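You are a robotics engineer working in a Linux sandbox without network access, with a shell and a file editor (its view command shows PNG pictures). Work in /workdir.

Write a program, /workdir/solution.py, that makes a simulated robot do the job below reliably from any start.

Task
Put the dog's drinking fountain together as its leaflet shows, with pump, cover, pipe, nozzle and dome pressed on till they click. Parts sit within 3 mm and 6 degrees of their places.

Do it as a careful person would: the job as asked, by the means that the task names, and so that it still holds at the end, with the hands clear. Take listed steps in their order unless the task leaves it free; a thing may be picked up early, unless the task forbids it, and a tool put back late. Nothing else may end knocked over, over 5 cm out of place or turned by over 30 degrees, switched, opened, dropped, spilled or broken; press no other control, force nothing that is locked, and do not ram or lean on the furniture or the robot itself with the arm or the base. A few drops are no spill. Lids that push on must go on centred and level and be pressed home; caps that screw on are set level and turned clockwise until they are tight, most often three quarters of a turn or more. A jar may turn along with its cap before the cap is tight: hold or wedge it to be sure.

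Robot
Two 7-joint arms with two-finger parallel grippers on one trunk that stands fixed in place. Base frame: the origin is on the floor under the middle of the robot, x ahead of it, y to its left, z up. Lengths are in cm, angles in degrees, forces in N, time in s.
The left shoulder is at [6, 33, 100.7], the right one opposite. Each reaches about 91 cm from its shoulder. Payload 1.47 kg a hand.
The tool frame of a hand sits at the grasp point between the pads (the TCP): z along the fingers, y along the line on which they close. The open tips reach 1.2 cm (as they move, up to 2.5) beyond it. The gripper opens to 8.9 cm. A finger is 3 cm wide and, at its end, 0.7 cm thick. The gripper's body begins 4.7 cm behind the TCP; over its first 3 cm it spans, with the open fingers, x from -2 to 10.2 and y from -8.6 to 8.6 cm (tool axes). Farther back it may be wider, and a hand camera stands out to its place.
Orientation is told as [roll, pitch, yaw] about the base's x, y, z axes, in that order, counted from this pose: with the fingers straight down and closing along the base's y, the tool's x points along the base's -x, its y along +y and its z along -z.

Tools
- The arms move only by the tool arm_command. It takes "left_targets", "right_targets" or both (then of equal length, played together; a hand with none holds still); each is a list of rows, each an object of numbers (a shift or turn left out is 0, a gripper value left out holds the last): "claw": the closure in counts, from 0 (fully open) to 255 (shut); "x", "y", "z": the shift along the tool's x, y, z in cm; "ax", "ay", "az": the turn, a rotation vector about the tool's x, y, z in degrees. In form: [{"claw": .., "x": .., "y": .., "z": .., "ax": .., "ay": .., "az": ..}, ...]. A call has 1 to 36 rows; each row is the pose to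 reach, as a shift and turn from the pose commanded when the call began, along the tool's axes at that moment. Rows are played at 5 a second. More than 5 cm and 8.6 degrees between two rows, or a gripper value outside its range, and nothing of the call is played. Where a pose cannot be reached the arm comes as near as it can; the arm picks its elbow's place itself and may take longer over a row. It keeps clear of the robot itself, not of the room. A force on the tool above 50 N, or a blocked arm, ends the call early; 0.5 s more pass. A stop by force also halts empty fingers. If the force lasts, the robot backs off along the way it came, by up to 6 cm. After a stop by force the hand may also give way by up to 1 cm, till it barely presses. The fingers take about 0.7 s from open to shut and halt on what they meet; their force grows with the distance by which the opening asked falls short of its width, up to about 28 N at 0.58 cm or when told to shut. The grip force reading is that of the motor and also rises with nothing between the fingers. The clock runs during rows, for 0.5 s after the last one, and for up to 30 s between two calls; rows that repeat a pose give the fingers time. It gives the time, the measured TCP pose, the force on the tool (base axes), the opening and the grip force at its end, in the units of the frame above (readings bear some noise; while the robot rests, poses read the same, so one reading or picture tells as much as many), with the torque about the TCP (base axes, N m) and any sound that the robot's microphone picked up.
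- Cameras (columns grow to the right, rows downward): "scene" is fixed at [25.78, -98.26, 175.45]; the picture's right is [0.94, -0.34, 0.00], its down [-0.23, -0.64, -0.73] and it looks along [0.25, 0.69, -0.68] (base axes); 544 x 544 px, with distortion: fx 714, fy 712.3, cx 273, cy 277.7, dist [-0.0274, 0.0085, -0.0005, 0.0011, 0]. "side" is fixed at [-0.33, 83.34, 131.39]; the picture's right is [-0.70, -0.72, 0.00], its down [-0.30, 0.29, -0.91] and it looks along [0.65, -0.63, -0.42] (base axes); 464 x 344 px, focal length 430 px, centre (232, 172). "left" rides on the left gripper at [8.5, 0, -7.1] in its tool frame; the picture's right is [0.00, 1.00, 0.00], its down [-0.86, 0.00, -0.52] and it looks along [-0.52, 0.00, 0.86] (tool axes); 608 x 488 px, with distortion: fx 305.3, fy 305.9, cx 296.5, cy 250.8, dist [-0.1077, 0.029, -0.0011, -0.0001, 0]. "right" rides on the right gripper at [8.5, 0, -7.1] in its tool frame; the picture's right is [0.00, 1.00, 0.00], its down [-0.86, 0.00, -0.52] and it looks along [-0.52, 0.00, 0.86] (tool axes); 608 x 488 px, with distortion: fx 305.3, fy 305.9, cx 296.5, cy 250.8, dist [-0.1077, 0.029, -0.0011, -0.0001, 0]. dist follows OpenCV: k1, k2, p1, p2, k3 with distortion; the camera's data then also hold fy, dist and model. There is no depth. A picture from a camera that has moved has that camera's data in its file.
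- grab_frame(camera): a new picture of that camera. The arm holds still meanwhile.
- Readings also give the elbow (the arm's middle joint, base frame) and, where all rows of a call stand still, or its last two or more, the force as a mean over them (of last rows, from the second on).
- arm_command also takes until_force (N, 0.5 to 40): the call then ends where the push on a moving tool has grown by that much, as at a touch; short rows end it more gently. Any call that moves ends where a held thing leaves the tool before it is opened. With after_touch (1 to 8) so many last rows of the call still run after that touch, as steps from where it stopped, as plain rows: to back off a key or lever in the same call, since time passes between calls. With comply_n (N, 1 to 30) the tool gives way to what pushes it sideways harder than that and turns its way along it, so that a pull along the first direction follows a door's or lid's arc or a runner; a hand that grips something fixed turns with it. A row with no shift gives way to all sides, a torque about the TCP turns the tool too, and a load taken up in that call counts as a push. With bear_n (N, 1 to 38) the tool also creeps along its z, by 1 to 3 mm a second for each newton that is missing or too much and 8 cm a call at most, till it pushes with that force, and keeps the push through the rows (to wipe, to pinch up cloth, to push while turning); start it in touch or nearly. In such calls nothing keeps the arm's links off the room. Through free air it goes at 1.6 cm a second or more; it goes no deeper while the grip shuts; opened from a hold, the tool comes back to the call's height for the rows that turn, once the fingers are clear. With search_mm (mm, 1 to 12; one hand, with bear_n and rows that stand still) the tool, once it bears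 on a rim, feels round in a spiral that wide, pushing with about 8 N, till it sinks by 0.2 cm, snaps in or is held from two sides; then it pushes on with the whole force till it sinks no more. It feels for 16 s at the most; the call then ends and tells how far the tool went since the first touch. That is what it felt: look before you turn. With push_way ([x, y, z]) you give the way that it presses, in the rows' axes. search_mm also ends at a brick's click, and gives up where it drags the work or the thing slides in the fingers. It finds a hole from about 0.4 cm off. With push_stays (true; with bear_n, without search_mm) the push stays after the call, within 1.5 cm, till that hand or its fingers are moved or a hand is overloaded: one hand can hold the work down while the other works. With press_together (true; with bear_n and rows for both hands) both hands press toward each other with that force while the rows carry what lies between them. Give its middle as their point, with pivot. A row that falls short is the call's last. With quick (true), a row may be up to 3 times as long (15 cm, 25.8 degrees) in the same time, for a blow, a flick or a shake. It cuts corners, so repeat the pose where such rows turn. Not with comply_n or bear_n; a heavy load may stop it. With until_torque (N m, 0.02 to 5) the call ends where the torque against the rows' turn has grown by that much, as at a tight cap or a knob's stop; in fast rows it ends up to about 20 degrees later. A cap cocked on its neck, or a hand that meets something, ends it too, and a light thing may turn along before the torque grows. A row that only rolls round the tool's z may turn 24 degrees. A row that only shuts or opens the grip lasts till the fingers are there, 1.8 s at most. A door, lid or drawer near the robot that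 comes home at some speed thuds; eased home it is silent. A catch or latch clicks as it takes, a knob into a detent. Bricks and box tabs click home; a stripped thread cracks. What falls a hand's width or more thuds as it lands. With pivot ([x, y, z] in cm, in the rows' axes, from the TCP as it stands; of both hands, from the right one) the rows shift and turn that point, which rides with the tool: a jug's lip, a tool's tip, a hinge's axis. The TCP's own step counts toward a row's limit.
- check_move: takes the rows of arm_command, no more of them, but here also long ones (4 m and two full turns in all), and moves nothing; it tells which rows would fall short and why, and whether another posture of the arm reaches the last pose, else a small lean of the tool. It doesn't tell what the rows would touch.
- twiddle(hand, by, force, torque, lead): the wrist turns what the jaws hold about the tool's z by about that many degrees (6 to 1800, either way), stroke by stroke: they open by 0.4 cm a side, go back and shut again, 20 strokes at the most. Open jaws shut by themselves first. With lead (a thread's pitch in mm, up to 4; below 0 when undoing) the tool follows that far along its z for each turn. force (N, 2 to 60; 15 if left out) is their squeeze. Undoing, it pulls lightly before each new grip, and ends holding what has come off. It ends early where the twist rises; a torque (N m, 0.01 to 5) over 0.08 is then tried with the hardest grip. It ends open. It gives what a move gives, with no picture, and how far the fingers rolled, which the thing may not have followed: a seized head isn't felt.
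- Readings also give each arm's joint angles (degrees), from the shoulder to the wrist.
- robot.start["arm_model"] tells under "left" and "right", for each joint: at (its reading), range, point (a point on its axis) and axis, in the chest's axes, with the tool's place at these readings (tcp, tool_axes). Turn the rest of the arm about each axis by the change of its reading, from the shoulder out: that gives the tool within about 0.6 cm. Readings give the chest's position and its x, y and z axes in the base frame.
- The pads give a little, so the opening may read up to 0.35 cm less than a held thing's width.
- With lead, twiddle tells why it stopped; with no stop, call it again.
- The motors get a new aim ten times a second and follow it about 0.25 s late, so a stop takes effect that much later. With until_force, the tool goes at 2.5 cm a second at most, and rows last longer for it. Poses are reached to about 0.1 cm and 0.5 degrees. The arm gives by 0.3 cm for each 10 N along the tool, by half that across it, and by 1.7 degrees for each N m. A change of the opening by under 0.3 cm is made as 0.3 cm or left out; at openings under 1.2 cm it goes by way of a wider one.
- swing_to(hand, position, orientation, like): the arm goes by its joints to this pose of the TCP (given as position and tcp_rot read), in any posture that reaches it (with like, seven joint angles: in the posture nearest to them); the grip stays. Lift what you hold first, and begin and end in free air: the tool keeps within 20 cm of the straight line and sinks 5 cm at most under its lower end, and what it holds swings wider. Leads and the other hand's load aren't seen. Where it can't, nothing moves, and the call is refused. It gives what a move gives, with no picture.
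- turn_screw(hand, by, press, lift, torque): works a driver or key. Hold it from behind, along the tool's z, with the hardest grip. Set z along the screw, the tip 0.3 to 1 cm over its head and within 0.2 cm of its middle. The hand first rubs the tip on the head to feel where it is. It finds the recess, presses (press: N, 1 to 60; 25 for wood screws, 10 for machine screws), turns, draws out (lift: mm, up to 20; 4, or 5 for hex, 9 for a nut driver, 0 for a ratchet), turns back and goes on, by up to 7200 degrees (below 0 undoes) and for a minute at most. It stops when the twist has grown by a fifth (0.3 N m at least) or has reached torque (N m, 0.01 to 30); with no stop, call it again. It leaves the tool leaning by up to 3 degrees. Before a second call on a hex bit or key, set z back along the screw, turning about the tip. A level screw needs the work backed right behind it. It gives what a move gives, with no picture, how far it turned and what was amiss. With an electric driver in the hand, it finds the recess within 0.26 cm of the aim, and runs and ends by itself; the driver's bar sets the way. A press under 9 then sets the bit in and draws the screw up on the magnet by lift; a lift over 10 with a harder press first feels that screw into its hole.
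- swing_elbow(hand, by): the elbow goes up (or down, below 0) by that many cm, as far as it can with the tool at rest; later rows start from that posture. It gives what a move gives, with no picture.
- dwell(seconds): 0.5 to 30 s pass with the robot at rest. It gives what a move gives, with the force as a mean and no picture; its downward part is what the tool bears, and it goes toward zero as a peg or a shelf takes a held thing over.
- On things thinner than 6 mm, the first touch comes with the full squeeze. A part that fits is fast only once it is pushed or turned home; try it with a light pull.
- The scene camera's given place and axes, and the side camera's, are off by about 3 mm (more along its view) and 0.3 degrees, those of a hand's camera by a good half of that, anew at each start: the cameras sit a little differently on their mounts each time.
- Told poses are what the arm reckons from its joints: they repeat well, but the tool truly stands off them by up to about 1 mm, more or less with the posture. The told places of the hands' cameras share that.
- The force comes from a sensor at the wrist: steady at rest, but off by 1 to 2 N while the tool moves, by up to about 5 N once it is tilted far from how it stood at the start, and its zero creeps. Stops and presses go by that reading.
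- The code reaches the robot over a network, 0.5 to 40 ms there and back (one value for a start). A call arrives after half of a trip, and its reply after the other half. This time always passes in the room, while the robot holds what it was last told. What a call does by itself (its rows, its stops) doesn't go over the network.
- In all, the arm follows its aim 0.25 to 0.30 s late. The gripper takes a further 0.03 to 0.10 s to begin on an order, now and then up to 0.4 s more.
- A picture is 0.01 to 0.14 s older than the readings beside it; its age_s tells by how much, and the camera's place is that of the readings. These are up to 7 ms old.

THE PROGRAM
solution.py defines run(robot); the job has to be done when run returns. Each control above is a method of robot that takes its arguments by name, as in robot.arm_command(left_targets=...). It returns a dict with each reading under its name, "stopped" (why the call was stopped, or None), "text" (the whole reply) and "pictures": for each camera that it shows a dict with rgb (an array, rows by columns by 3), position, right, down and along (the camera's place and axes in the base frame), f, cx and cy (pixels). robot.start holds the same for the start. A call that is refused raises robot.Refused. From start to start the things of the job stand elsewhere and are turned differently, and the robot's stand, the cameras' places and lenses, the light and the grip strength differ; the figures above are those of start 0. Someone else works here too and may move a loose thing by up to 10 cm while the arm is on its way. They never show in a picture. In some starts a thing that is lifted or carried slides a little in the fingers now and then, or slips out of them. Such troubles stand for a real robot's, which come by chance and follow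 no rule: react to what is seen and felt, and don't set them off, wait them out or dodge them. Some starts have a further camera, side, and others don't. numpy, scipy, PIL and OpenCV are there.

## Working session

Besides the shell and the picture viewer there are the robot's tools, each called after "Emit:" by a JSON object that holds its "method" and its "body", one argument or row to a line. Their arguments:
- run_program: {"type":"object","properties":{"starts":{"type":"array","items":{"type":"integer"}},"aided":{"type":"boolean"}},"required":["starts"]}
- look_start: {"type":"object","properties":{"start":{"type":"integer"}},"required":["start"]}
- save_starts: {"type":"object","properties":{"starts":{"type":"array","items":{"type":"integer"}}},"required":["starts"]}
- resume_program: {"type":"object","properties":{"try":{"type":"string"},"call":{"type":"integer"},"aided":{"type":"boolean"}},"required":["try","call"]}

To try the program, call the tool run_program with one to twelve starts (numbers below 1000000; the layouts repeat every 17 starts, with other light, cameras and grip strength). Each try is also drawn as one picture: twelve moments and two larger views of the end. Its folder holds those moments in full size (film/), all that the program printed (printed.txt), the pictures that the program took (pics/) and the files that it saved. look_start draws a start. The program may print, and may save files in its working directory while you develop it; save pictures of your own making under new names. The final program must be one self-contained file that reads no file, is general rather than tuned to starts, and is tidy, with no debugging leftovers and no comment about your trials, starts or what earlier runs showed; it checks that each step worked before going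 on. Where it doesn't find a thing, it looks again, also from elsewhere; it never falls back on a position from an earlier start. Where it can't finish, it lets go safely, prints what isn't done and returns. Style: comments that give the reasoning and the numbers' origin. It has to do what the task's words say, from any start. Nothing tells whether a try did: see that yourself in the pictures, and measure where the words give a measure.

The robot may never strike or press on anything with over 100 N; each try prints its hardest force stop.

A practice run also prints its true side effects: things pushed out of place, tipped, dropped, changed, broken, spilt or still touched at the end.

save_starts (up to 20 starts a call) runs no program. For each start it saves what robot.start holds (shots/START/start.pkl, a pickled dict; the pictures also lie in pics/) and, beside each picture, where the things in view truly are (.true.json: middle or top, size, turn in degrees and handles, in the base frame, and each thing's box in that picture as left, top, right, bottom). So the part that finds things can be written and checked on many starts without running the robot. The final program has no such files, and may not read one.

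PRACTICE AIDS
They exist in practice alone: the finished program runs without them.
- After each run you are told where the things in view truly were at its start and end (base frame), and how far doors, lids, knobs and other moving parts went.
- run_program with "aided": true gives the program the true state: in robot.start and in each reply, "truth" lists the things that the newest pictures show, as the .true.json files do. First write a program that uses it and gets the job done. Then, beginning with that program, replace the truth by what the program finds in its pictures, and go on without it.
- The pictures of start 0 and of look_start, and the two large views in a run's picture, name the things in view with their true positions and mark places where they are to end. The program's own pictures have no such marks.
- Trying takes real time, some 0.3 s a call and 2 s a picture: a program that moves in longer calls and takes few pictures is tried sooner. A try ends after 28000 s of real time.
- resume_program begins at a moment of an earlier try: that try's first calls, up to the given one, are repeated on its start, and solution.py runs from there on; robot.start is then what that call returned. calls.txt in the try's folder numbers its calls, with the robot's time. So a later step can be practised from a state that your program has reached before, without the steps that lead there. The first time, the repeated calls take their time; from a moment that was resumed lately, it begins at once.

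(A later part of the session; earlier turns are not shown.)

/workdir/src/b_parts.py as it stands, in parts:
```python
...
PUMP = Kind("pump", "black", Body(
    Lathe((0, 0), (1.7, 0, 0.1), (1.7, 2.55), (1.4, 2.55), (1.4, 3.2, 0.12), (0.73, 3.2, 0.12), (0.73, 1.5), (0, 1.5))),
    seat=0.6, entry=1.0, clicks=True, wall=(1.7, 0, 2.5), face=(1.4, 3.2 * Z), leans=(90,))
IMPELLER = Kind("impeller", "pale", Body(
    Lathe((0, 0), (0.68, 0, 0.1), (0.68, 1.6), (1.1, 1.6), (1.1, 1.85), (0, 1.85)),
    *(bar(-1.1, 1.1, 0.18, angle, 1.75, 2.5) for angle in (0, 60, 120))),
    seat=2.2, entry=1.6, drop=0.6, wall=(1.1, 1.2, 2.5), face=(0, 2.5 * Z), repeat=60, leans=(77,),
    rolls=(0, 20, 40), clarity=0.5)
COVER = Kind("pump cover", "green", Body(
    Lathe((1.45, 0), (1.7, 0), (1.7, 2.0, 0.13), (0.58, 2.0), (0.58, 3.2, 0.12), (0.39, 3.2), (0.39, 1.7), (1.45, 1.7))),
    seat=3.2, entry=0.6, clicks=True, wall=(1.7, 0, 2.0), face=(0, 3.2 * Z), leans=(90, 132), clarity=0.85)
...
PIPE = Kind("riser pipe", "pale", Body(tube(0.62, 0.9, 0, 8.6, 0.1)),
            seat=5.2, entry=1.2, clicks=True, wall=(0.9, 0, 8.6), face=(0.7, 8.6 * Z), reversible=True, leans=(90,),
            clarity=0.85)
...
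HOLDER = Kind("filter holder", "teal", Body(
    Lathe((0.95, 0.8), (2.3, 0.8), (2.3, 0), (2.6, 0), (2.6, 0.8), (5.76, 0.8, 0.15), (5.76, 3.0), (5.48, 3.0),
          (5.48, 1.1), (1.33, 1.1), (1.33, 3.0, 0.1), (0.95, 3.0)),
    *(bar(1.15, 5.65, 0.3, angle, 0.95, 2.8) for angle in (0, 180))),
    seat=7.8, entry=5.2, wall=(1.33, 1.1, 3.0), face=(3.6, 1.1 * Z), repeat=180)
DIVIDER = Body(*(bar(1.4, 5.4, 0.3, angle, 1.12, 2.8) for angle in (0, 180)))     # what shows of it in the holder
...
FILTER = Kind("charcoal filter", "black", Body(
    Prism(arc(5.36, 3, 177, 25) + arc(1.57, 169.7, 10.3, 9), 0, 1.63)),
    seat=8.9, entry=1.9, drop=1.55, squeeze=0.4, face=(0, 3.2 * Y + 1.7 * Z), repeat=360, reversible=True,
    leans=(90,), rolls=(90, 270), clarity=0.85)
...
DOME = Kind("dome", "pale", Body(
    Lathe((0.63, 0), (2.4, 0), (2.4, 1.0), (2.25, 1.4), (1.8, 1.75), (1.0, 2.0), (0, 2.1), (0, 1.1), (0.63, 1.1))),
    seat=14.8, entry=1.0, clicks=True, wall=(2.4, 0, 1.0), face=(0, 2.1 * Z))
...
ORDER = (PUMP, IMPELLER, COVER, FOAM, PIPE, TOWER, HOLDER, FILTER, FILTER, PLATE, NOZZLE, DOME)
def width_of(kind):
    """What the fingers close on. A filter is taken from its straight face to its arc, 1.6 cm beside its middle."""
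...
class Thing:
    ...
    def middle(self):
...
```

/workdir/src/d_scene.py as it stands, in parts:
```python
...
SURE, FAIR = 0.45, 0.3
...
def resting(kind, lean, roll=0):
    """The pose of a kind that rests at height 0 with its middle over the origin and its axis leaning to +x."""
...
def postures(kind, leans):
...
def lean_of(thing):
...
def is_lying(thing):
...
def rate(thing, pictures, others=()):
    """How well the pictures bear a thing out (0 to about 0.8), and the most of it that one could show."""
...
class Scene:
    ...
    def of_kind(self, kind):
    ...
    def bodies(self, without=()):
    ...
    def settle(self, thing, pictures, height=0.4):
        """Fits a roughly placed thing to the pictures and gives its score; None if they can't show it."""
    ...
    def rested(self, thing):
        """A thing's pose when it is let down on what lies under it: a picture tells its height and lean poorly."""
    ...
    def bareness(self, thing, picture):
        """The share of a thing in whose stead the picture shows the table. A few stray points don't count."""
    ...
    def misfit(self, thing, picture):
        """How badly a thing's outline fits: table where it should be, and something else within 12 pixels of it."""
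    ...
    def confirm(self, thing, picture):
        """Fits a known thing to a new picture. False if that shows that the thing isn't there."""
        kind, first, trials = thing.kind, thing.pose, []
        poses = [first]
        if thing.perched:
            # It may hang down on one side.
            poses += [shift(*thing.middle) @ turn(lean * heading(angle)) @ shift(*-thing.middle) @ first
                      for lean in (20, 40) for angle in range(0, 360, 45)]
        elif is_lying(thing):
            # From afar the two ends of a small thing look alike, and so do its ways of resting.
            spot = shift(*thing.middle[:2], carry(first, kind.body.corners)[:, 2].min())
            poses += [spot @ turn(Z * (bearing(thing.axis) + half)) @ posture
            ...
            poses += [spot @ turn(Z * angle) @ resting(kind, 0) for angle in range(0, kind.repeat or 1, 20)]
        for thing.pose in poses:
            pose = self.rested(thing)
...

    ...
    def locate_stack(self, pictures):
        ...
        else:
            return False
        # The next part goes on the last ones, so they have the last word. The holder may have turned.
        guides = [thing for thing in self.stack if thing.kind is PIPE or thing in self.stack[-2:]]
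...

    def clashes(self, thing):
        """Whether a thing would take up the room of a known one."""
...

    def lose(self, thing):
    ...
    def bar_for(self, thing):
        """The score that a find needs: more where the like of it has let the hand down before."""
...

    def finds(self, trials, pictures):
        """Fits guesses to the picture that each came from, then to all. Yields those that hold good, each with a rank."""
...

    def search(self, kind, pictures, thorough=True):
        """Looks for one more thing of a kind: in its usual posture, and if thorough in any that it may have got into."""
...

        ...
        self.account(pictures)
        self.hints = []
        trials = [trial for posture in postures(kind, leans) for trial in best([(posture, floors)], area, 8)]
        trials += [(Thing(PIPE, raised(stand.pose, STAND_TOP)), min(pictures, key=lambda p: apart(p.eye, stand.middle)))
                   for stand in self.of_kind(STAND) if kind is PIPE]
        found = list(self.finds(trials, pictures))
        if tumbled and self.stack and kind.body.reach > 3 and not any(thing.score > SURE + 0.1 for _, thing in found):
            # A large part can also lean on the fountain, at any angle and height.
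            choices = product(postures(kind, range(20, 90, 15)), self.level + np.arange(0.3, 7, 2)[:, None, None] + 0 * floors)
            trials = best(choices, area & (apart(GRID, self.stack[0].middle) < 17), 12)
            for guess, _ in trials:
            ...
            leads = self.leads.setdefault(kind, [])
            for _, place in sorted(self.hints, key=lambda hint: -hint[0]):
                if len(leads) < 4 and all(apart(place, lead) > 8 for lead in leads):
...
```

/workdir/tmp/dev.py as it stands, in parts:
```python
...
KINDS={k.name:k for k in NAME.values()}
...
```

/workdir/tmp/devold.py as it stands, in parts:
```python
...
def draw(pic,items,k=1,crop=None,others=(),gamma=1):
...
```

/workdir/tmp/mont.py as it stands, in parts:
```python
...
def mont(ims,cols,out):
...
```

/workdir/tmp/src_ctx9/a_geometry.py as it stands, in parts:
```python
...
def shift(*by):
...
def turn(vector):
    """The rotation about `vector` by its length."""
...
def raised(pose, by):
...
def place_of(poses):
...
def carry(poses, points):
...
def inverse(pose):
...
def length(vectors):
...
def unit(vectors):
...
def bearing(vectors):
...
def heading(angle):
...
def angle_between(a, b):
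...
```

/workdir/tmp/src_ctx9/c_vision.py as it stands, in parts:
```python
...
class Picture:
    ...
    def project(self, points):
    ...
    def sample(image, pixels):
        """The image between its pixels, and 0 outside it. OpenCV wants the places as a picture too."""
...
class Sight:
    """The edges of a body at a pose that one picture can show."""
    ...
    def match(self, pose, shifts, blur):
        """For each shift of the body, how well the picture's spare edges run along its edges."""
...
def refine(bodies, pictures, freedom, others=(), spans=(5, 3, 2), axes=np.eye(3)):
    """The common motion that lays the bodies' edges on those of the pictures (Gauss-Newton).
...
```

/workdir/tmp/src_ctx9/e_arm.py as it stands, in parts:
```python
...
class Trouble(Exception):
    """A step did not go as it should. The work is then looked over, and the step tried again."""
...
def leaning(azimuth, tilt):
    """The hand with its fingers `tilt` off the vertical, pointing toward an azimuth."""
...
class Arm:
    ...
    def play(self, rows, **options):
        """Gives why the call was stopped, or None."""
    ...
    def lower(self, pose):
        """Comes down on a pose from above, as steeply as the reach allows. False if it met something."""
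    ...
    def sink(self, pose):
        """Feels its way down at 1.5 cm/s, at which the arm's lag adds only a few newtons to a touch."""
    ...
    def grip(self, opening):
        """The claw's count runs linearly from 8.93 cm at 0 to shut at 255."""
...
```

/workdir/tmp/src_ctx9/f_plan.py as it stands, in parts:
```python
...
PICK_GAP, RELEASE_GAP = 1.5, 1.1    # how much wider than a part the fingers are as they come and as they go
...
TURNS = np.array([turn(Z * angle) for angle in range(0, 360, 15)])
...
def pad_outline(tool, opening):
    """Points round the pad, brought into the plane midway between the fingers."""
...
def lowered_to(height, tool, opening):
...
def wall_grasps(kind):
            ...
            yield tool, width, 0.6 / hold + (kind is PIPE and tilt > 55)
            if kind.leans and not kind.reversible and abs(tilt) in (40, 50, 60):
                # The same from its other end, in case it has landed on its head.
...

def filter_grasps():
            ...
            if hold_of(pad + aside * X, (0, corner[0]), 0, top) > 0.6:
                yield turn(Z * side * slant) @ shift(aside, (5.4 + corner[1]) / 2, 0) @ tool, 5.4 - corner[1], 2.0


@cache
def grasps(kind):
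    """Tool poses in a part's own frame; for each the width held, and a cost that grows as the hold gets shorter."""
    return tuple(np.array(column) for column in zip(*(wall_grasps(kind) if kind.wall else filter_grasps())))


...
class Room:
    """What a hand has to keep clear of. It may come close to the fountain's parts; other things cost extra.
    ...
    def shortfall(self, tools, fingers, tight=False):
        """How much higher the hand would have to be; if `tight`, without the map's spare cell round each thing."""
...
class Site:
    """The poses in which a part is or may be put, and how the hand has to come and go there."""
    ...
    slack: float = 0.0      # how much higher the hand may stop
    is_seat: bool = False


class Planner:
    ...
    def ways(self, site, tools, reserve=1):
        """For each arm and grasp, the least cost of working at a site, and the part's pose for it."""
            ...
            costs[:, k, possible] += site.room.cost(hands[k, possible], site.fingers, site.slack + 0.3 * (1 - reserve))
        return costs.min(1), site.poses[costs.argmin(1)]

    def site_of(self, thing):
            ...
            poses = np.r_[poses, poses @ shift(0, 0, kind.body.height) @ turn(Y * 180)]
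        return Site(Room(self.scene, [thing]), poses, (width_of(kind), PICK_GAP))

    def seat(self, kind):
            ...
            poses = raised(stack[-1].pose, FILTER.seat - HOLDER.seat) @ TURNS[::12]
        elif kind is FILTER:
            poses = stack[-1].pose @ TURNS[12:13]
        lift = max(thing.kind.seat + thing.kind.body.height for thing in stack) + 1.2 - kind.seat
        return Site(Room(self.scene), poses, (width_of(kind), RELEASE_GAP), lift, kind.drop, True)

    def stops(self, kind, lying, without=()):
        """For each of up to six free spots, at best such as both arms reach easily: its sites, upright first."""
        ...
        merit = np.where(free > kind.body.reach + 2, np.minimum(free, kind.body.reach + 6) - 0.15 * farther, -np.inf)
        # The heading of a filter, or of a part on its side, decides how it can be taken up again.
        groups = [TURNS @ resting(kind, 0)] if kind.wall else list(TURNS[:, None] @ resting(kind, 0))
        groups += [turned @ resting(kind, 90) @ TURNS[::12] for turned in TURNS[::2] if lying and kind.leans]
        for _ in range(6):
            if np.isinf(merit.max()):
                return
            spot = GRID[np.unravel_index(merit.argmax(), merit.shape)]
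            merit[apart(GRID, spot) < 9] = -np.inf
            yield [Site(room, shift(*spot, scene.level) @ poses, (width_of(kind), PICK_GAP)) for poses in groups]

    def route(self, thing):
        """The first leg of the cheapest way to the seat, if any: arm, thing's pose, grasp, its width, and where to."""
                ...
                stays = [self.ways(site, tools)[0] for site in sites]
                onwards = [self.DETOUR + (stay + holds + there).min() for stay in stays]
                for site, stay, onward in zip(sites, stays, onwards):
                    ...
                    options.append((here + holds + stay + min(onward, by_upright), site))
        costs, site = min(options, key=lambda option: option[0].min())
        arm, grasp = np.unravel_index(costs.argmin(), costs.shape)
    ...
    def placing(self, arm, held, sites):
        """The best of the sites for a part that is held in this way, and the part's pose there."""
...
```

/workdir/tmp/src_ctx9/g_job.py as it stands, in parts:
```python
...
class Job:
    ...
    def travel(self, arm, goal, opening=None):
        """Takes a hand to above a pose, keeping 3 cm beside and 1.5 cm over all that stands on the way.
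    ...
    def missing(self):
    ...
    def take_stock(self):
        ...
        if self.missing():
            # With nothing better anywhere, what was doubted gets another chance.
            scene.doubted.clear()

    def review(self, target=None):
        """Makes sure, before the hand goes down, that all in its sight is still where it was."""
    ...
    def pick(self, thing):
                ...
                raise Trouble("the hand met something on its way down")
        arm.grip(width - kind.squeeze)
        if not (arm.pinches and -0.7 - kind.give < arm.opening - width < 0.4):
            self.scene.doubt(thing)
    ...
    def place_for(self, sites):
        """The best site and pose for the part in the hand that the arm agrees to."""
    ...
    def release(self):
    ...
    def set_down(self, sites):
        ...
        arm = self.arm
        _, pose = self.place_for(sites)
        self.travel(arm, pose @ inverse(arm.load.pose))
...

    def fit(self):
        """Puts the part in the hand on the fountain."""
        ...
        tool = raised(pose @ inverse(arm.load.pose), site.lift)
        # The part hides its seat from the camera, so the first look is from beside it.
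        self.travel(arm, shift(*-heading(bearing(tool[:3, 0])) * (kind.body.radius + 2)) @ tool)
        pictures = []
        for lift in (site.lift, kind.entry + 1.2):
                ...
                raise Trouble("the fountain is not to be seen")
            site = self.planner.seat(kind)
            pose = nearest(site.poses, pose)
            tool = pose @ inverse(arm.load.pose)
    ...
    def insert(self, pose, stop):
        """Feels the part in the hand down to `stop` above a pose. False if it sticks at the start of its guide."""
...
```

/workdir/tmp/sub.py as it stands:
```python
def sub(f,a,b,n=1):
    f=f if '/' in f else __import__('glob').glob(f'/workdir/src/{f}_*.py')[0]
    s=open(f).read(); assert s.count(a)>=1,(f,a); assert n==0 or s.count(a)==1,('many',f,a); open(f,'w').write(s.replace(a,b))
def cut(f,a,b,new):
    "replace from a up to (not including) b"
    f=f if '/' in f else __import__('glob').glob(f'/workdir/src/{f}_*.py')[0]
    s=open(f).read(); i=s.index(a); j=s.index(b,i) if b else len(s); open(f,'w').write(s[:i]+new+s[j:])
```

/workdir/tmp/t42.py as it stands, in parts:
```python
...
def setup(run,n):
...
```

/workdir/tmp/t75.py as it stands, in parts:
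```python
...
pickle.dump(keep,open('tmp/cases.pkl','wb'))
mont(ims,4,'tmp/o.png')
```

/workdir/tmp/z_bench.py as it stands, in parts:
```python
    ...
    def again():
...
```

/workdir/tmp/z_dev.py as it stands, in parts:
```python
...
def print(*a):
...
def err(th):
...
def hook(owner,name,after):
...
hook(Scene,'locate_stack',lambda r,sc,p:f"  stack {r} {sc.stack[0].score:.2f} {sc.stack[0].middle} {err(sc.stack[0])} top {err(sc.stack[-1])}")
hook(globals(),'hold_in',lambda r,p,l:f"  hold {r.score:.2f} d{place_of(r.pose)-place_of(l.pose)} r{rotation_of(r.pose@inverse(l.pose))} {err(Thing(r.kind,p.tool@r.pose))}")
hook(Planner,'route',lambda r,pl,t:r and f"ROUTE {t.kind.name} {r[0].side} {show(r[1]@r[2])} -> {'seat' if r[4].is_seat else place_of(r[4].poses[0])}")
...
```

```bash
cd /workdir; cat > tmp/ed.py <<'EOF'
from sub import *
cut('d','''        # The next part goes on the last ones''','''    def clashes''','''        # The next part goes on the last ones, so they have the last word; but the filters have play.
        guides = [thing for thing in self.stack[1:] if thing.kind is not FILTER]
        guides = [thing for thing in guides if thing.kind is PIPE or thing in guides[-2:]] or [basin]
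        motion = refine([(thing.kind.body, motion @ thing.pose) for thing in guides], pictures, [0.1, 0.1, 0, 0, 0, 0],
                        [(thing.kind.body, motion @ thing.pose) for thing in self.stack if thing not in guides]) @ motion
        for thing in self.stack:
            thing.pose = motion @ thing.pose
        return True

    def locate_pockets(self, pictures):
        """The holder turns freely on the tower, and only its divider shows how it stands."""
        def fit(angle):
            pose = holder.pose @ turn(Z * angle)
            sights = [Sight(picture, DIVIDER, pose, self.bodies()) for picture in pictures]
            return sum(sight.match(pose, np.zeros((1, 3)), 1.0)[0] * len(sight.points) for sight in sights)

        holder = next(thing for thing in self.stack if thing.kind is HOLDER)
        angle = max(sorted(np.arange(-30, 30, 0.5), key=abs), key=fit)
        for thing in self.stack[self.stack.index(holder):]:
            thing.pose = thing.pose @ turn(Z * angle)

''')
cut('d','''    def finds(self''','''    def search''','''    def finds(self, trials, pictures, hints):
        """Fits guesses to the picture that each came from, then to all. Yields those that hold good, each with a rank.

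        All that fit the first picture fairly are noted in `hints`.
        """
        for guess, picture in trials:
            if (self.settle(guess, [picture]) or 0) > FAIR:
                hints.append((guess.score, guess.middle))
                if (self.settle(guess, pictures) or 0) > self.bar_for(guess):
                    # A chance match in mid air is lost when the thing is let down.
                    guess.pose = self.rested(guess)
                    if (self.settle(guess, pictures, height=0) or 0) > self.bar_for(guess) - 0.07:
                        yield guess.score - self.misfit(guess, picture), guess

''')
sub('d','''        self.hints = []
''','''        hints = []
''')
sub('d','self.finds(trials, pictures)','self.finds(trials, pictures, hints)',0)
sub('d','sorted(self.hints','sorted(hints')
sub('d','''            choices = product(postures(kind, range(20, 90, 15)), self.level + np.arange(0.3, 7, 2)[:, None, None] + 0 * floors)
''','''            choices = product(postures(kind, range(20, 90, 15)), [0 * floors + self.level + h for h in (0.3, 2.3, 4.3, 6.3)])
''')
# planning
sub('f','''            if kind.leans and not kind.reversible and abs(tilt) in (40, 50, 60):''','''            if not kind.reversible and abs(tilt) in (40, 50, 60):''')
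sub('f','''                yield turn(Z * side * slant) @ shift(aside, (5.4 + corner[1]) / 2, 0) @ tool, 5.4 - corner[1], 2.0
''','''                yield turn(Z * side * slant) @ shift(aside, (5.4 + corner[1]) / 2, 0) @ tool, 5.4 - corner[1], 2.0
        # By its faces, in case it has landed on an edge.
        for tilt in (0, 25, 50):
            upright = shift(0, 2.8, top / 2) @ turn(X * side * 90)
            yield upright @ lowered_to(1.0, leaning(azimuth, tilt) @ shift(0, 0, -2.5), top) @ shift(0, 0, 0), top, 1.0
''')
sub('f',''' @ shift(0, 0, 0), top, 1.0''',''', top, 1.0''')
sub('f','''    is_seat: bool = False
''','''    is_seat: bool = False
    falls: bool = False     # the part does not stay as it is put, but falls on its foot
''')
sub('f','''        return costs.min(1), site.poses[costs.argmin(1)]''','''        return costs.min(1) + 3 * site.falls, site.poses[costs.argmin(1)]''')
cut('f','''        if is_lying(thing):
            # Rolled so''','''        return Site(Room(self.scene, [thing])''','''        poses = pose[None]
        if kind.wall and is_lying(thing):
            # Rolled so that in one of the turns the fingers close level.
            poses = shift(*place_of(pose)) @ turn(Z * bearing(thing.axis)) @ turn(Y * lean_of(thing)) @ TURNS
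        elif kind.wall:
            poses = pose @ TURNS
        if kind.reversible and is_lying(thing):
            poses = np.r_[poses, poses @ shift(0, 0, kind.body.height) @ turn(Y * 180)]
''')
cut('f','''        # The heading of a filter, or''','''        for _ in range(6):''','''        # The heading of a filter, or of a part on its side, decides how it can be taken up again.
        upright = [TURNS @ resting(kind, 0)] if kind.wall else TURNS[:, None] @ resting(kind, 0)
        groups = [(poses, {}) for poses in upright]
        # A flat part can't be left on its side. Let go at a lean of 58 degrees, it falls on its foot.
        lean, traits = (90, {"slack": 0.5}) if kind.wall and kind.leans else (58, {"slack": 3.5, "falls": True})
        sides = np.array([resting(kind, lean, kind.rolls[0] + half) for half in (0, 180)])
        groups += [(turned @ sides, traits) for turned in TURNS[::2] if lying]
''')
sub('f','''            yield [Site(room, shift(*spot, scene.level) @ poses, (width_of(kind), PICK_GAP)) for poses in groups]''',
'''            yield [Site(room, shift(*spot, scene.level) @ poses, (width_of(kind), PICK_GAP), **traits)
                   for poses, traits in groups]''')
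cut('f','''                onwards = [self.DETOUR''','''        costs, site = min(options''','''                onwards = [np.inf if site.falls else self.DETOUR + (stay + holds + there).min()
                           for site, stay in zip(sites, stays)]
                for site, stay, onward in zip(sites, stays, onwards):
                    by_upright = self.DETOUR + (stay + holds + stays[0]).min() + onwards[0]
                    options.append((here + holds + stay + (min(onwards) if site.falls else min(onward, by_upright)), site))
''')
# job
cut('g','''        _, pose = self.place_for(sites)''','''    def fit(self)''','''        site, pose = self.place_for(sites)
        self.travel(arm, pose @ inverse(arm.load.pose))
        self.review()
        tool = pose @ inverse(arm.load.pose)
        tool = raised(tool, max(0, site.room.shortfall(tool, site.fingers)))
        if not arm.lower(raised(tool, 0.8)):
            raise Trouble("something is in the way on the table")
        arm.sink(raised(tool, -0.5))
        thing = Thing(arm.load.kind, pose)
        self.scene.loose.insert(0, thing)
        if site.falls:
            self.scene.lose(thing)
        self.release()

''')
sub('g','''        # The part hides its seat from the camera, so the first look is from beside it.
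        self.travel(arm, shift(*-heading(bearing(tool[:3, 0])) * (kind.body.radius + 2)) @ tool)
''','''        # The part hides its seat from the camera, so the first look is from behind it; a filter also clears the divider.
        aside = -heading(bearing(tool[:3, 0])) * (kind.body.radius + 2)
        self.travel(arm, shift(*(0.7 * aside + 7 * pose[:3, 1] if kind is FILTER else aside)) @ tool)
''')
sub('g','''            site = self.planner.seat(kind)
            pose = nearest''','''            if kind is FILTER:
                scene.locate_pockets(pictures)
            site = self.planner.seat(kind)
            pose = nearest''')
sub('g','''        arm.grip(width - kind.squeeze)
''','''        self.scene.tumbled.add(kind)
        arm.grip(width - kind.squeeze)
''')
sub('g','''            scene.doubted.clear()
''','''            scene.doubted.clear()
            scene.tumbled.update(self.missing())
''')
sub('g','''            # With nothing better anywhere, what was doubted gets another chance.''','''            # With nothing better anywhere, what was doubted gets another chance, and any posture will do.''')
sub('../tmp/z_dev.py','''hook(globals(),'hold_in''','''hook(Scene,'locate_pockets',lambda r,sc,p:f"  pockets {err([t for t in sc.stack if t.kind is HOLDER][0])}")
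hook(globals(),'hold_in''')
EOF
(cd tmp; python3 ed.py); cat > tmp/t79.py <<'EOF'
from t42 import *
import time
get,p,sc,load,arms,pl=setup('025_start104',9)
def show(p): return f"{place_of(p)} tilt{angle_between(p[:3,2],-Z):.0f} az{bearing(p[:3,0]):.0f} up{p[2,0]:.1f}"
print(sc.stack[0].middle,[(t.kind.name,t.middle) for t in sc.loose if t.kind in (IMPELLER,DOME,FILTER)])
for kind,lean,roll in [(IMPELLER,180,0),(IMPELLER,77,0),(DOME,180,0),(FILTER,90,90),(FILTER,90,270),(FILTER,180,0),(PUMP,180,0),(COVER,132,0)]:
  old=sc.of_kind(kind)[0]; i=sc.loose.index(old); base=list(sc.stack)
  sc.stack=base[:1]+[Thing(k,raised(base[0].pose,k.seat)) for k in ORDER[:ORDER.index(kind)]]
  for az in (20,130):
    th=Thing(kind,shift(*old.middle[:2],sc.level)@turn(Z*az)@resting(kind,lean,roll)); sc.loose[i]=th; t0=time.time()
    r=pl.route(th)
    if not r: print(kind.name,lean,roll,az,'NO ROUTE'); continue
    arm,pose,g,w,site=r; s,q=pl.placing(arm,inverse(g),[site]); tool=q@g
    print(kind.name,lean,roll,az,arm.side,show(pose@g),'w',w,'->','seat' if site.is_seat else ('falls' if site.falls else ''),f'lean{angle_between(q[:3,2],Z):.0f}',show(tool),f'short{site.room.shortfall(tool,site.fingers):.1f} {time.time()-t0:.0f}s')
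  sc.loose[i]=old; sc.stack=base
EOF
python3 tmp/t79.py
```

```text
[70.73  6.64 77.18] [('charcoal filter', array([ 59.28, -37.59,  74.87])), ('charcoal filter', array([ 61.45, -13.63,  74.87])), ('dome', array([62.04, 34.71, 75.05])), ('impeller', array([53.96,  6.17, 75.3 ]))]
impeller 180 0 20 NO ROUTE
impeller 180 0 130 NO ROUTE
impeller 77 0 20 left [54.93  6.53 76.98] tilt17 az20 up-0.3 w 2.2 ->  lean0 [ 51.08 -10.58  76.75] tilt60 az-45 up0.9 short-0.1 4s
impeller 77 0 130 left [53.1   7.2  76.99] tilt37 az-50 up0.6 w 2.2 ->  lean0 [51.41  3.71 77.04] tilt40 az-75 up-0.6 short-0.1 4s
dome 180 0 20 left [60.72 35.33 76.74] tilt60 az-25 up0.9 w 4.8 -> falls lean58 [52.16 14.6  76.96] tilt62 az30 up-0.9 short3.4 4s
dome 180 0 130 left [60.84 35.55 76.74] tilt60 az-35 up0.9 w 4.8 -> falls lean58 [52.16 14.6  76.96] tilt62 az30 up-0.9 short3.4 3s
charcoal filter 90 90 20 right [ 59.31 -37.58  80.06] tilt0 az-70 up0.0 w 1.7 -> falls lean58 [ 54.34 -46.07  79.6 ] tilt32 az-30 up0.0 short-1.4 2s
charcoal filter 90 90 130 right [ 59.26 -37.57  80.06] tilt0 az40 up0.0 w 1.7 -> falls lean58 [ 54.34 -46.07  79.6 ] tilt32 az-30 up0.0 short-1.4 1s
charcoal filter 90 270 20 right [ 59.31 -37.58  80.1 ] tilt0 az-70 up0.0 w 1.7 -> falls lean58 [ 54.33 -46.09  79.63] tilt32 az-30 up0.0 short-1.4 1s
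charcoal filter 90 270 130 right [ 59.26 -37.57  80.1 ] tilt0 az40 up0.0 w 1.7 -> falls lean58 [ 54.33 -46.09  79.63] tilt32 az-30 up0.0 short-1.4 1s
charcoal filter 180 0 20 NO ROUTE
charcoal filter 180 0 130 NO ROUTETraceback (most recent call last):
  File "/workdir/tmp/t79.py", line 7, in <module>
    old=sc.of_kind(kind)[0]; i=sc.loose.index(old); base=list(sc.stack)
        ~~~~~~~~~~~~~~~~^^^
IndexError: list index out of range
```

```bash
cd /workdir; cat > tmp/ed.py <<'EOF'
from sub import *
cut('f','''        # By its faces, in case''','''

@cache
def grasps''','''        # By its faces and beside the notch, in case it has landed on an edge.
        for tilt in (0, 25, 50):
            yield shift(2.2, 2.8, top / 2) @ turn(X * side * 90) @ lowered_to(0.6, leaning(azimuth, tilt), top), top, 1.0
''')
EOF
(cd tmp; python3 ed.py); cat > tmp/t80.py <<'EOF'
from t42 import *
get,p,sc,load,arms,pl=setup('025_start104',9)
kind=IMPELLER
tools,w,h=grasps(kind)
old=sc.of_kind(kind)[0]; i=sc.loose.index(old)
th=Thing(kind,shift(*old.middle[:2],sc.level)@resting(kind,180)); sc.loose[i]=th
site=pl.site_of(th); here,poses=pl.ways(site,tools)
sites=next(pl.stops(kind,True,[th])); stays=np.min([pl.ways(s,tools)[0].min(0) for s in sites[1:]],0)
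for k,t in enumerate(tools):
    a=angle_between(t[:3,2],-Z)
    if a>100:
        P=pad_outline(t,w[k])
        print(f"{a:.0f} x{t[2,0]:+.1f} padtop{P[:,2].max():.2f} h{h[k]:.1f} here{here[:,k].min():.1f} short{site.room.shortfall(th.pose@t,site.fingers):.2f} stay{stays[k]:.1f} {min(s.room.shortfall(s.poses@t,s.fingers).min() for s in sites[1:]):.2f}",end=' | ' if k%2 else '\n')
EOF
python3 tmp/t80.py | head -50
```

```text
140 x-0.6 padtop2.80 h1.0 hereinf short0.50 stayinf 0.78 | 140 x-0.6 padtop3.40 h0.5 hereinf short1.10 stayinf 0.78 | 140 x-0.6 padtop4.20 h0.5 hereinf short1.90 stayinf 0.78 | 140 x-0.6 padtop2.80 h0.7 hereinf short0.50 stayinf 1.03 | 140 x-0.6 padtop3.40 h0.5 hereinf short1.10 stayinf 1.03 | 140 x-0.6 padtop4.20 h0.5 hereinf short1.90 stayinf 1.03 | 140 x-0.6 padtop2.35 h1.1 hereinf short0.05 stayinf 1.28 | 140 x-0.6 padtop2.80 h0.6 hereinf short0.50 stayinf 1.28 | 140 x-0.6 padtop3.40 h0.5 hereinf short1.10 stayinf 1.28 | 140 x-0.6 padtop4.20 h0.5 hereinf short1.90 stayinf 1.28 | 140 x-0.6 padtop1.95 h1.2 here1.0 short-0.35 stayinf 1.68 | 140 x-0.6 padtop2.35 h0.7 hereinf short0.05 stayinf 1.68 | 140 x-0.6 padtop2.80 h0.5 hereinf short0.50 stayinf 1.68 | 140 x-0.6 padtop3.40 h0.5 hereinf short1.10 stayinf 1.68 | 140 x-0.6 padtop4.20 h0.5 hereinf short1.90 stayinf 1.68 | 130 x-0.8 padtop3.40 h0.7 hereinf short1.10 stay1.7 -0.12 | 130 x-0.8 padtop4.20 h0.6 hereinf short1.90 stay1.7 -0.12 | 130 x-0.8 padtop2.80 h1.0 hereinf short0.50 stay1.8 0.13 | 130 x-0.8 padtop3.40 h0.5 hereinf short1.10 stay1.7 0.13 | 130 x-0.8 padtop4.20 h0.5 hereinf short1.90 stay1.7 0.13 | 130 x-0.8 padtop2.80 h0.7 hereinf short0.50 stay1.8 0.38 | 130 x-0.8 padtop3.40 h0.5 hereinf short1.10 stay1.8 0.38 | 130 x-0.8 padtop4.20 h0.5 hereinf short1.90 stay1.7 0.38 | 130 x-0.8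 padtop1.95 h1.1 here1.6 short-0.35 stayinf 0.78 | 130 x-0.8 padtop2.35 h0.6 hereinf short0.05 stayinf 0.78 | 130 x-0.8 padtop2.80 h0.5 hereinf short0.50 stayinf 0.78 | 130 x-0.8 padtop3.40 h0.5 hereinf short1.10 stayinf 0.78 | 130 x-0.8 padtop4.20 h0.5 hereinf short1.90 stayinf 0.78 | 120 x-0.9 padtop3.40 h1.0 hereinf short1.11 stay1.2 -0.31 | 120 x-0.9 padtop4.20 h0.6 hereinf short1.91 stay1.2 -0.31 | 120 x-0.9 padtop3.40 h0.6 hereinf short1.11 stay1.2 -0.06 | 120 x-0.9 padtop4.20 h0.5 hereinf short1.91 stay1.2 -0.06 | 120 x-0.9 padtop2.80 h0.7 hereinf short0.51 stay1.2 0.19 | 120 x-0.9 padtop3.40 h0.5 hereinf short1.11 stay1.2 0.19 | 120 x-0.9 padtop4.20 h0.5 hereinf short1.91 stay1.2 0.19 | 120 x-0.9 padtop1.95 h1.0 here2.2 short-0.34 stayinf 0.59 | 120 x-0.9 padtop2.35 h0.6 hereinf short0.06 stayinf 0.59 | 120 x-0.9 padtop2.80 h0.5 hereinf short0.51 stayinf 0.59 | 120 x-0.9 padtop3.40 h0.5 hereinf short1.11 stayinf 0.59 | 120 x-0.9 padtop4.20 h0.5 hereinf short1.91 stayinf 0.59 | 140 x+0.6 padtop2.80 h1.0 hereinf short2.40 stay1.6 0.08 | 140 x+0.6 padtop3.40 h0.5 hereinf short3.00 stay1.6 0.08 | 140 x+0.6 padtop4.20 h0.5 hereinf short3.80 stay1.6 0.08 | 140 x+0.6 padtop2.80 h0.7 hereinf short2.31 stay1.6 0.33 | 140 x+0.6 padtop3.40 h0.5 hereinf short2.91 stay1.6 0.33 | 140 x+0.6 padtop4.20 h0.5 hereinf short3.71 stay1.6 0.33 | 140 x+0.6 padtop2.35 h1.1 hereinf short1.13 stayinf 0.58 | 140 x+0.6 padtop2.80 h0.6 hereinf short1.58 stayinf 0.58 | 140 x+0.6 padtop3.40 h0.5 hereinf short2.18 stayinf 0.58 | 140 x+0.6 padtop4.20 h0.5 hereinf short2.98 stayinf 0.58 | 140 x+0.6 padtop1.95 h1.2 here1.8 short0.59 stayinf 0.98 | 140 x+0.6 padtop2.35 h0.7 hereinf short0.99 stayinf 0.98 | 140 x+0.6 padtop2.80 h0.5 hereinf short1.44 stayinf 0.98 | 140 x+0.6 padtop3.40 h0.5 hereinf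 short2.04 stayinf 0.98 | 140 x+0.6 padtop4.20 h0.5 hereinf short2.84 stayinf 0.98 | 130 x+0.8 padtop3.40 h0.7 hereinf short3.99 stay1.0 -0.12 | 130 x+0.8 padtop4.20 h0.6 hereinf short4.79 stay1.0 -0.12 | 130 x+0.8 padtop2.80 h1.0 hereinf short3.39 stay1.0 0.13 | 130 x+0.8 padtop3.40 h0.5 hereinf short3.99 stay1.0 0.13 | 130 x+0.8 padtop4.20 h0.5 hereinf short4.79 stay1.0 0.13 | 130 x+0.8 padtop2.80 h0.7 hereinf short3.39 stay1.0 0.38 | 130 x+0.8 padtop3.40 h0.5 hereinf short3.99 stay1.0 0.38 | 130 x+0.8 padtop4.20 h0.5 hereinf short4.79 stay1.0 0.38 | 130 x+0.8 padtop1.95 h1.1 hereinf short1.94 stayinf 0.78 | 130 x+0.8 padtop2.35 h0.6 hereinf short2.34 stayinf 0.78 | 130 x+0.8 padtop2.80 h0.5 hereinf short2.79 stayinf 0.78 | 130 x+0.8 padtop3.40 h0.5 hereinf short3.39 stayinf 0.78 | 130 x+0.8 padtop4.20 h0.5 hereinf short4.19 stayinf 0.78 | 120 x+0.9 padtop3.40 h1.0 hereinf short5.95 stay0.6 -0.31 | 120 x+0.9 padtop4.20 h0.6 hereinf short6.75 stay0.6 -0.31 | 120 x+0.9 padtop3.40 h0.6 hereinf short5.95 stay0.6 -0.06 | 120 x+0.9 padtop4.20 h0.5 hereinf short6.75 stay0.6 -0.06 | 120 x+0.9 padtop2.80 h0.7 hereinf short5.35 stay0.6 0.19 | 120 x+0.9 padtop3.40 h0.5 hereinf short5.95 stay0.6 0.19 | 120 x+0.9 padtop4.20 h0.5 hereinf short6.75 stay0.6 0.19 | 120 x+0.9 padtop1.95 h1.0 hereinf short4.50 stayinf 0.59 | 120 x+0.9 padtop2.35 h0.6 hereinf short4.90 stayinf 0.59 | 120 x+0.9 padtop2.80 h0.5 hereinf short5.35 stayinf 0.59 | 120 x+0.9 padtop3.40 h0.5 hereinf short5.95 stayinf 0.59 | 120 x+0.9 padtop4.20 h0.5 hereinf short6.75 stayinf 0.59 | 
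```

```bash
cd /workdir; cat > tmp/ed.py <<'EOF'
from sub import *
sub('f','{"slack": 0.5}','{"slack": 0.85}')
cut('d','''        elif is_lying(thing):
            # From afar''','''        for thing.pose in poses:''','''        elif lean_of(thing) > 25:
            # From afar the two ends of a small thing look alike, and so do its ways of resting.
            spot = shift(*thing.middle[:2], carry(first, kind.body.corners)[:, 2].min())
            headings = range(0, 360 - 180 * kind.reversible, 180 if is_lying(thing) and not kind.repeat else 45)
            poses += [spot @ turn(Z * (bearing(thing.axis) + angle)) @ posture
                      for angle in headings for posture in postures(kind, (65, *kind.leans))]
            poses += [spot @ turn(Z * angle) @ resting(kind, lean)
                      for angle in range(0, kind.repeat or 1, 20) for lean in (0, 180)[:2 - kind.reversible]]
''')
EOF
(cd tmp; python3 ed.py); cat > tmp/t81.py <<'EOF'
from t42 import *
import time
keep=pickle.load(open('tmp/cases.pkl','rb'))
keep+=[('026_start128','impeller',dict(centre=[55.85,40.35,75.25],tilt=180),[16,19,22]),('026_start129','impeller',dict(centre=[48.45,49.03,75.25],tilt=180),[20,23,26,32]),('026_start130','impeller',dict(centre=[63.1,60.2,75],tilt=76),[20])]
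sel=sys.argv[1]
last=None
for run,k,t,ns in keep:
    if not eval(sel): continue
    if run!=last: get,_,sc0,*_=setup(run,7); last=run
    o=''
    for n in ns[:int(sys.argv[2])]:
        p,sc,_,_=get(n); sc.bare=sc0.bare.copy(); kind=KINDS[k]; sc.tumbled.add(kind); t0=time.time()
        sc.loose=[x for x in sc.loose if x.kind is not kind]
        th=sc.search(kind,[p])
        o+=f' | {n} d{length(p.eye-t["centre"]):.0f} '+('none' if th is None else f"{th.score:.2f} l{lean_of(th):.0f}{'P'*th.perched} e{length(th.middle-t['centre']):.1f}"); t0=time.time()
        if th: sc.confirm(th,p); o+=f" > {th.score:.2f} l{lean_of(th):.0f} e{length(th.middle-t['centre']):.1f} {time.time()-t0:.0f}s"
    print(run,k,t['tilt'],o,flush=True)
EOF
python3 tmp/t81.py "k=='impeller'" 3; python3 tmp/t79.py 2>&1 | head -2
```

```text
023_start51 impeller 76  | 17 d27 0.56 l77 e0.1 > 0.67 l77 e0.1 3s | 20 d30 0.54 l77 e0.1 > 0.64 l77 e0.1 3s | 21 d26 0.65 l77 e0.1 > 0.73 l77 e0.1 3s
023_start55 impeller 76  | 21 d30 0.70 l77 e0.3 > 0.71 l77 e0.3 3s
023_start62 impeller 0  | 16 d26 0.81 l0 e0.2 > 0.81 l0 e0.2 0s
026_start121 impeller 76  | 15 d29 0.73 l180 e1.2 > 0.72 l180 e1.1 3s | 18 d30 0.62 l77 e0.0 > 0.63 l77 e0.0 3s
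026_start123 impeller 76  | 17 d29 none | 18 d25 0.57 l180 e0.7 > 0.80 l180 e1.0 3s | 21 d31 none
026_start130 impeller 76 
026_start131 impeller 76  | 31 d30 0.45 l77 e0.9 > 0.37 l77 e0.7 3s
026_start128 impeller 180  | 16 d28 0.99 l180 e0.0 > 0.99 l180 e0.0 3s | 19 d30 0.95 l180 e0.0 > 0.96 l180 e0.0 3s | 22 d31 0.96 l180 e0.1 > 1.00 l180 e0.1 3s
026_start129 impeller 180  | 20 d28 0.75 l180 e0.0 > 0.75 l180 e0.0 4s | 23 d28 0.94 l180 e0.0 > 0.93 l180 e0.0 3s | 26 d28 0.56 l180 e0.0 > 0.62 l180 e0.0 3s
026_start130 impeller 76  | 20 d37 0.64 l77 e0.1 > 0.66 l77 e0.1 3s
[70.73  6.64 77.18] [('charcoal filter', array([ 59.28, -37.59,  74.87])), ('charcoal filter', array([ 61.45, -13.63,  74.87])), ('dome', array([62.04, 34.71, 75.05])), ('impeller', array([53.96,  6.17, 75.3 ]))]
impeller 180 0 20 left [52.82  6.7  77.  ] tilt60 az-25 up0.9 w 2.2 ->  lean90 [51.85  3.78 76.41] tilt30 az-60 up-0.5 short0.6 5s
```

```bash
cd /workdir; cat > tmp/t82.py <<'EOF'
from t42 import *
keep=pickle.load(open('tmp/cases.pkl','rb'))
ims=[]
for run,k,t,ns in keep:
    if k!='impeller' or run not in('026_start121','026_start123','026_start131'): continue
    get,_,sc0,*_=setup(run,7); print(run,t,ns)
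    for n in ns[:4]:
        p,sc,_,_=get(n); sc.bare=sc0.bare.copy(); sc.tumbled.add(IMPELLER); sc.loose=[x for x in sc.loose if x.kind is not IMPELLER]
        th=sc.search(IMPELLER,[p])
        ims.append(draw(p,[(IMPELLER.body,th.pose)] if th else [],4,crop=(np.array(t['centre']),130),gamma=0.9)); cv2.putText(ims[-1],run[-3:]+' '+str(n),(5,20),0,.6,(0,255,255),2)
mont(ims,4,'tmp/o.png')
EOF
python3 tmp/t82.py
```

```text
026_start121 {'name': 'impeller', 'centre': [54.0, 5.0, 75.0], 'size': [2.2, 2.2, 2.5], 'yaw': -178.0, 'tilt': 76, 'foot_top_z': [73.3, 76.7]} [15, 18]
026_start123 {'name': 'impeller', 'centre': [67.9, 22.3, 75.0], 'size': [2.2, 2.2, 2.5], 'yaw': 175.0, 'tilt': 76, 'foot_top_z': [73.4, 76.5]} [17, 18, 21, 22, 25, 26, 34, 37, 38]
026_start131 {'name': 'impeller', 'centre': [50.2, 29.9, 75.0], 'size': [2.2, 2.2, 2.5], 'yaw': 28.0, 'tilt': 76, 'foot_top_z': [73.2, 76.8]} [31]
```

View /workdir/tmp/o.png

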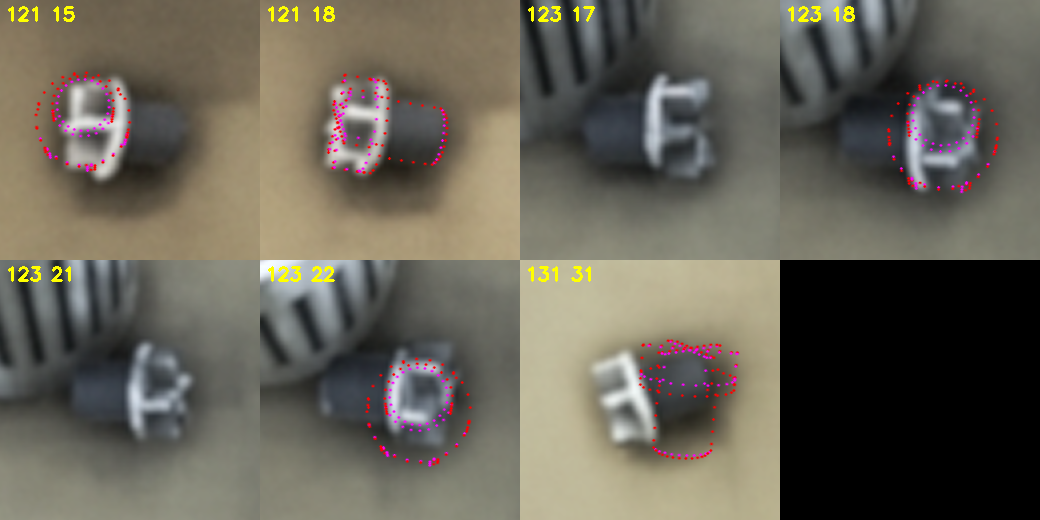

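```bash
cd /workdir; cat > tmp/t83.py <<'EOF'
from t42 import *
keep=pickle.load(open('tmp/cases.pkl','rb'))
for run,k,t,ns in keep:
    if k!='impeller' or run not in('026_start121','026_start123','026_start131'): continue
    get,_,sc0,*_=setup(run,7)
    for n in ns[:6]:
        p,sc,_,_=get(n); sc.bare=sc0.bare.copy(); sc.tumbled.add(IMPELLER); sc.loose=[x for x in sc.loose if x.kind is not IMPELLER]
        th=sc.search(IMPELLER,[p]); o=f"{run[-3:]} {n} "+(f"found {th.score:.2f} l{lean_of(th):.0f} mis{sc.misfit(th,p):.2f} bare{sc.bareness(th,p):.2f}" if th else 'none')
        sc.loose=[x for x in sc.loose if x.kind is not IMPELLER]
        for P in postures(IMPELLER,[77]):
            x=Thing(IMPELLER,shift(*t['centre'][:2],sc.level)@turn(Z*t['yaw'])@P); s0=rate(x,[p])[0]; sc.settle(x,[p],0.2)
            o+=f" | {s0:.2f}>{x.score:.2f} l{lean_of(x):.0f} mis{sc.misfit(x,p):.2f}"
        sk=x.kind.body.skin[:300]; nm=x.kind.body.normals[:300]; eye=carry(inverse(x.pose),p.eye); f=(unit(eye-sk)*nm).sum(1)>0.35
        for part in (sk[:,2]<1.55,sk[:,2]>1.55):
            px=p.project(carry(x.pose,sk[f&part])); o+=f"  pale{p.sample(p.colours['pale'],px).mean():.2f} blk{p.sample(p.colours['black'],px).mean():.2f}"
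        print(o)
EOF
python3 tmp/t83.py
```

```text
121 15 found 0.73 l180 mis0.53 bare0.01 | -0.00>0.06 l77 mis0.54 | 0.07>0.10 l76 mis0.56 | 0.04>0.25 l86 mis0.59  pale0.75 blk0.64  pale0.33 blk0.71
121 18 found 0.62 l77 mis0.34 bare-0.07 | 0.03>0.16 l75 mis0.35 | 0.06>0.09 l73 mis0.36 | 0.03>0.13 l77 mis0.35  pale0.92 blk0.40  pale0.35 blk0.72
123 17 none | -0.02>0.02 l75 mis0.38 | -0.09>-0.01 l74 mis0.38 | -0.02>0.01 l75 mis0.43  pale0.41 blk0.64  pale0.27 blk0.70
123 18 found 0.57 l180 mis0.34 bare-0.04 | -0.01>0.05 l73 mis0.45 | -0.03>-0.02 l70 mis0.44 | -0.00>0.04 l71 mis0.42  pale0.32 blk0.72  pale0.36 blk0.62
123 21 none | -0.02>-0.06 l73 mis0.37 | -0.12>-0.06 l73 mis0.43 | -0.11>-0.05 l75 mis0.42  pale0.32 blk0.74  pale0.36 blk0.65
123 22 found 0.72 l180 mis0.36 bare0.03 | 0.03>0.08 l71 mis0.55 | 0.06>0.06 l68 mis0.51 | 0.03>0.07 l73 mis0.55  pale0.29 blk0.71  pale0.31 blk0.53
123 25 found 0.54 l180 mis0.32 bare-0.04 | 0.04>0.06 l74 mis0.40 | -0.02>0.02 l77 mis0.44 | -0.01>0.04 l76 mis0.43  pale0.29 blk0.72  pale0.30 blk0.70
123 26 found 0.50 l180 mis0.41 bare0.08 | 0.03>0.05 l66 mis0.46 | 0.04>0.03 l65 mis0.48 | 0.06>0.05 l68 mis0.45  pale0.37 blk0.74  pale0.17 blk0.79
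131 31 found 0.45 l77 mis0.22 bare0.05 | 0.29>0.32 l81 mis0.16 | 0.28>0.30 l82 mis0.17 | 0.29>0.40 l79 mis0.18  pale0.40 blk0.80  pale0.59 blk0.34
```

```bash
cd /workdir; cat > tmp/t83.py <<'EOF'
from t42 import *
keep=pickle.load(open('tmp/cases.pkl','rb'))
ims=[]
for run,k,t,ns in keep:
    if k!='impeller' or run not in('026_start121','026_start123','026_start131'): continue
    get,_,sc0,*_=setup(run,7)
    for n in ns[:5]:
        p,sc,_,_=get(n); sc.bare=sc0.bare.copy(); sc.loose=[x for x in sc.loose if x.kind is not IMPELLER]
        o=f"{run[-3:]} {n} "; xs=[]
        for a in range(0,360,15):
          for P in postures(IMPELLER,[77]):
            x=Thing(IMPELLER,shift(*t['centre'][:2],sc.level)@turn(Z*a)@P); s0=rate(x,[p])[0]; sc.settle(x,[p],0.2); xs.append((x.score-length(x.middle-t['centre'])/2,s0,a,x))
        _,s0,a,x=max(xs,key=lambda e:e[0])
        o+=f" | a{a} {s0:.2f}>{x.score:.2f} l{lean_of(x):.0f} e{length(x.middle-t['centre']):.1f} mis{sc.misfit(x,p):.2f}"
        sk=x.kind.body.skin[:300]; nm=x.kind.body.normals[:300]; eye=carry(inverse(x.pose),p.eye); f=(unit(eye-sk)*nm).sum(1)>0.35
        for part in (sk[:,2]<1.55,sk[:,2]>1.55):
            px=p.project(carry(x.pose,sk[f&part])); o+=f"  pale{p.sample(p.colours['pale'],px).mean():.2f} blk{p.sample(p.colours['black'],px).mean():.2f}"
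        print(o); ims.append(draw(p,[(IMPELLER.body,x.pose)],4,crop=(np.array(t['centre']),130),gamma=0.9))
        c=p.colours; q=copy.copy(p) if 0 else None
        import copy; q=copy.copy(p); q.rgb=np.dstack([c['table'],c['pale'],c['black']])*255.; ims.append(draw(q,[],4,crop=(np.array(t['centre']),130)))
mont(ims,4,'tmp/o.png')
EOF
python3 tmp/t83.py
```

```text
121 15  | a75 0.34>0.66 l75 e0.1 mis0.51  pale0.39 blk0.89  pale1.00 blk0.02
121 18  | a90 0.58>0.63 l76 e0.0 mis0.34  pale0.62 blk0.69  pale1.00 blk0.11
123 17  | a255 0.32>0.35 l78 e0.0 mis0.34  pale0.16 blk0.86  pale0.60 blk0.54
123 18  | a270 0.29>0.49 l75 e0.1 mis0.29  pale0.11 blk0.89  pale0.77 blk0.41
123 21  | a270 0.37>0.50 l76 e0.1 mis0.31  pale0.11 blk0.89  pale0.81 blk0.40
123 22  | a255 0.31>0.45 l73 e0.1 mis0.28  pale0.11 blk0.89  pale0.83 blk0.38
123 25  | a255 0.40>0.47 l76 e0.1 mis0.33  pale0.11 blk0.91  pale0.75 blk0.43
131 31  | a90 0.06>0.54 l78 e0.2 mis0.08  pale0.41 blk0.93  pale1.00 blk0.00
```

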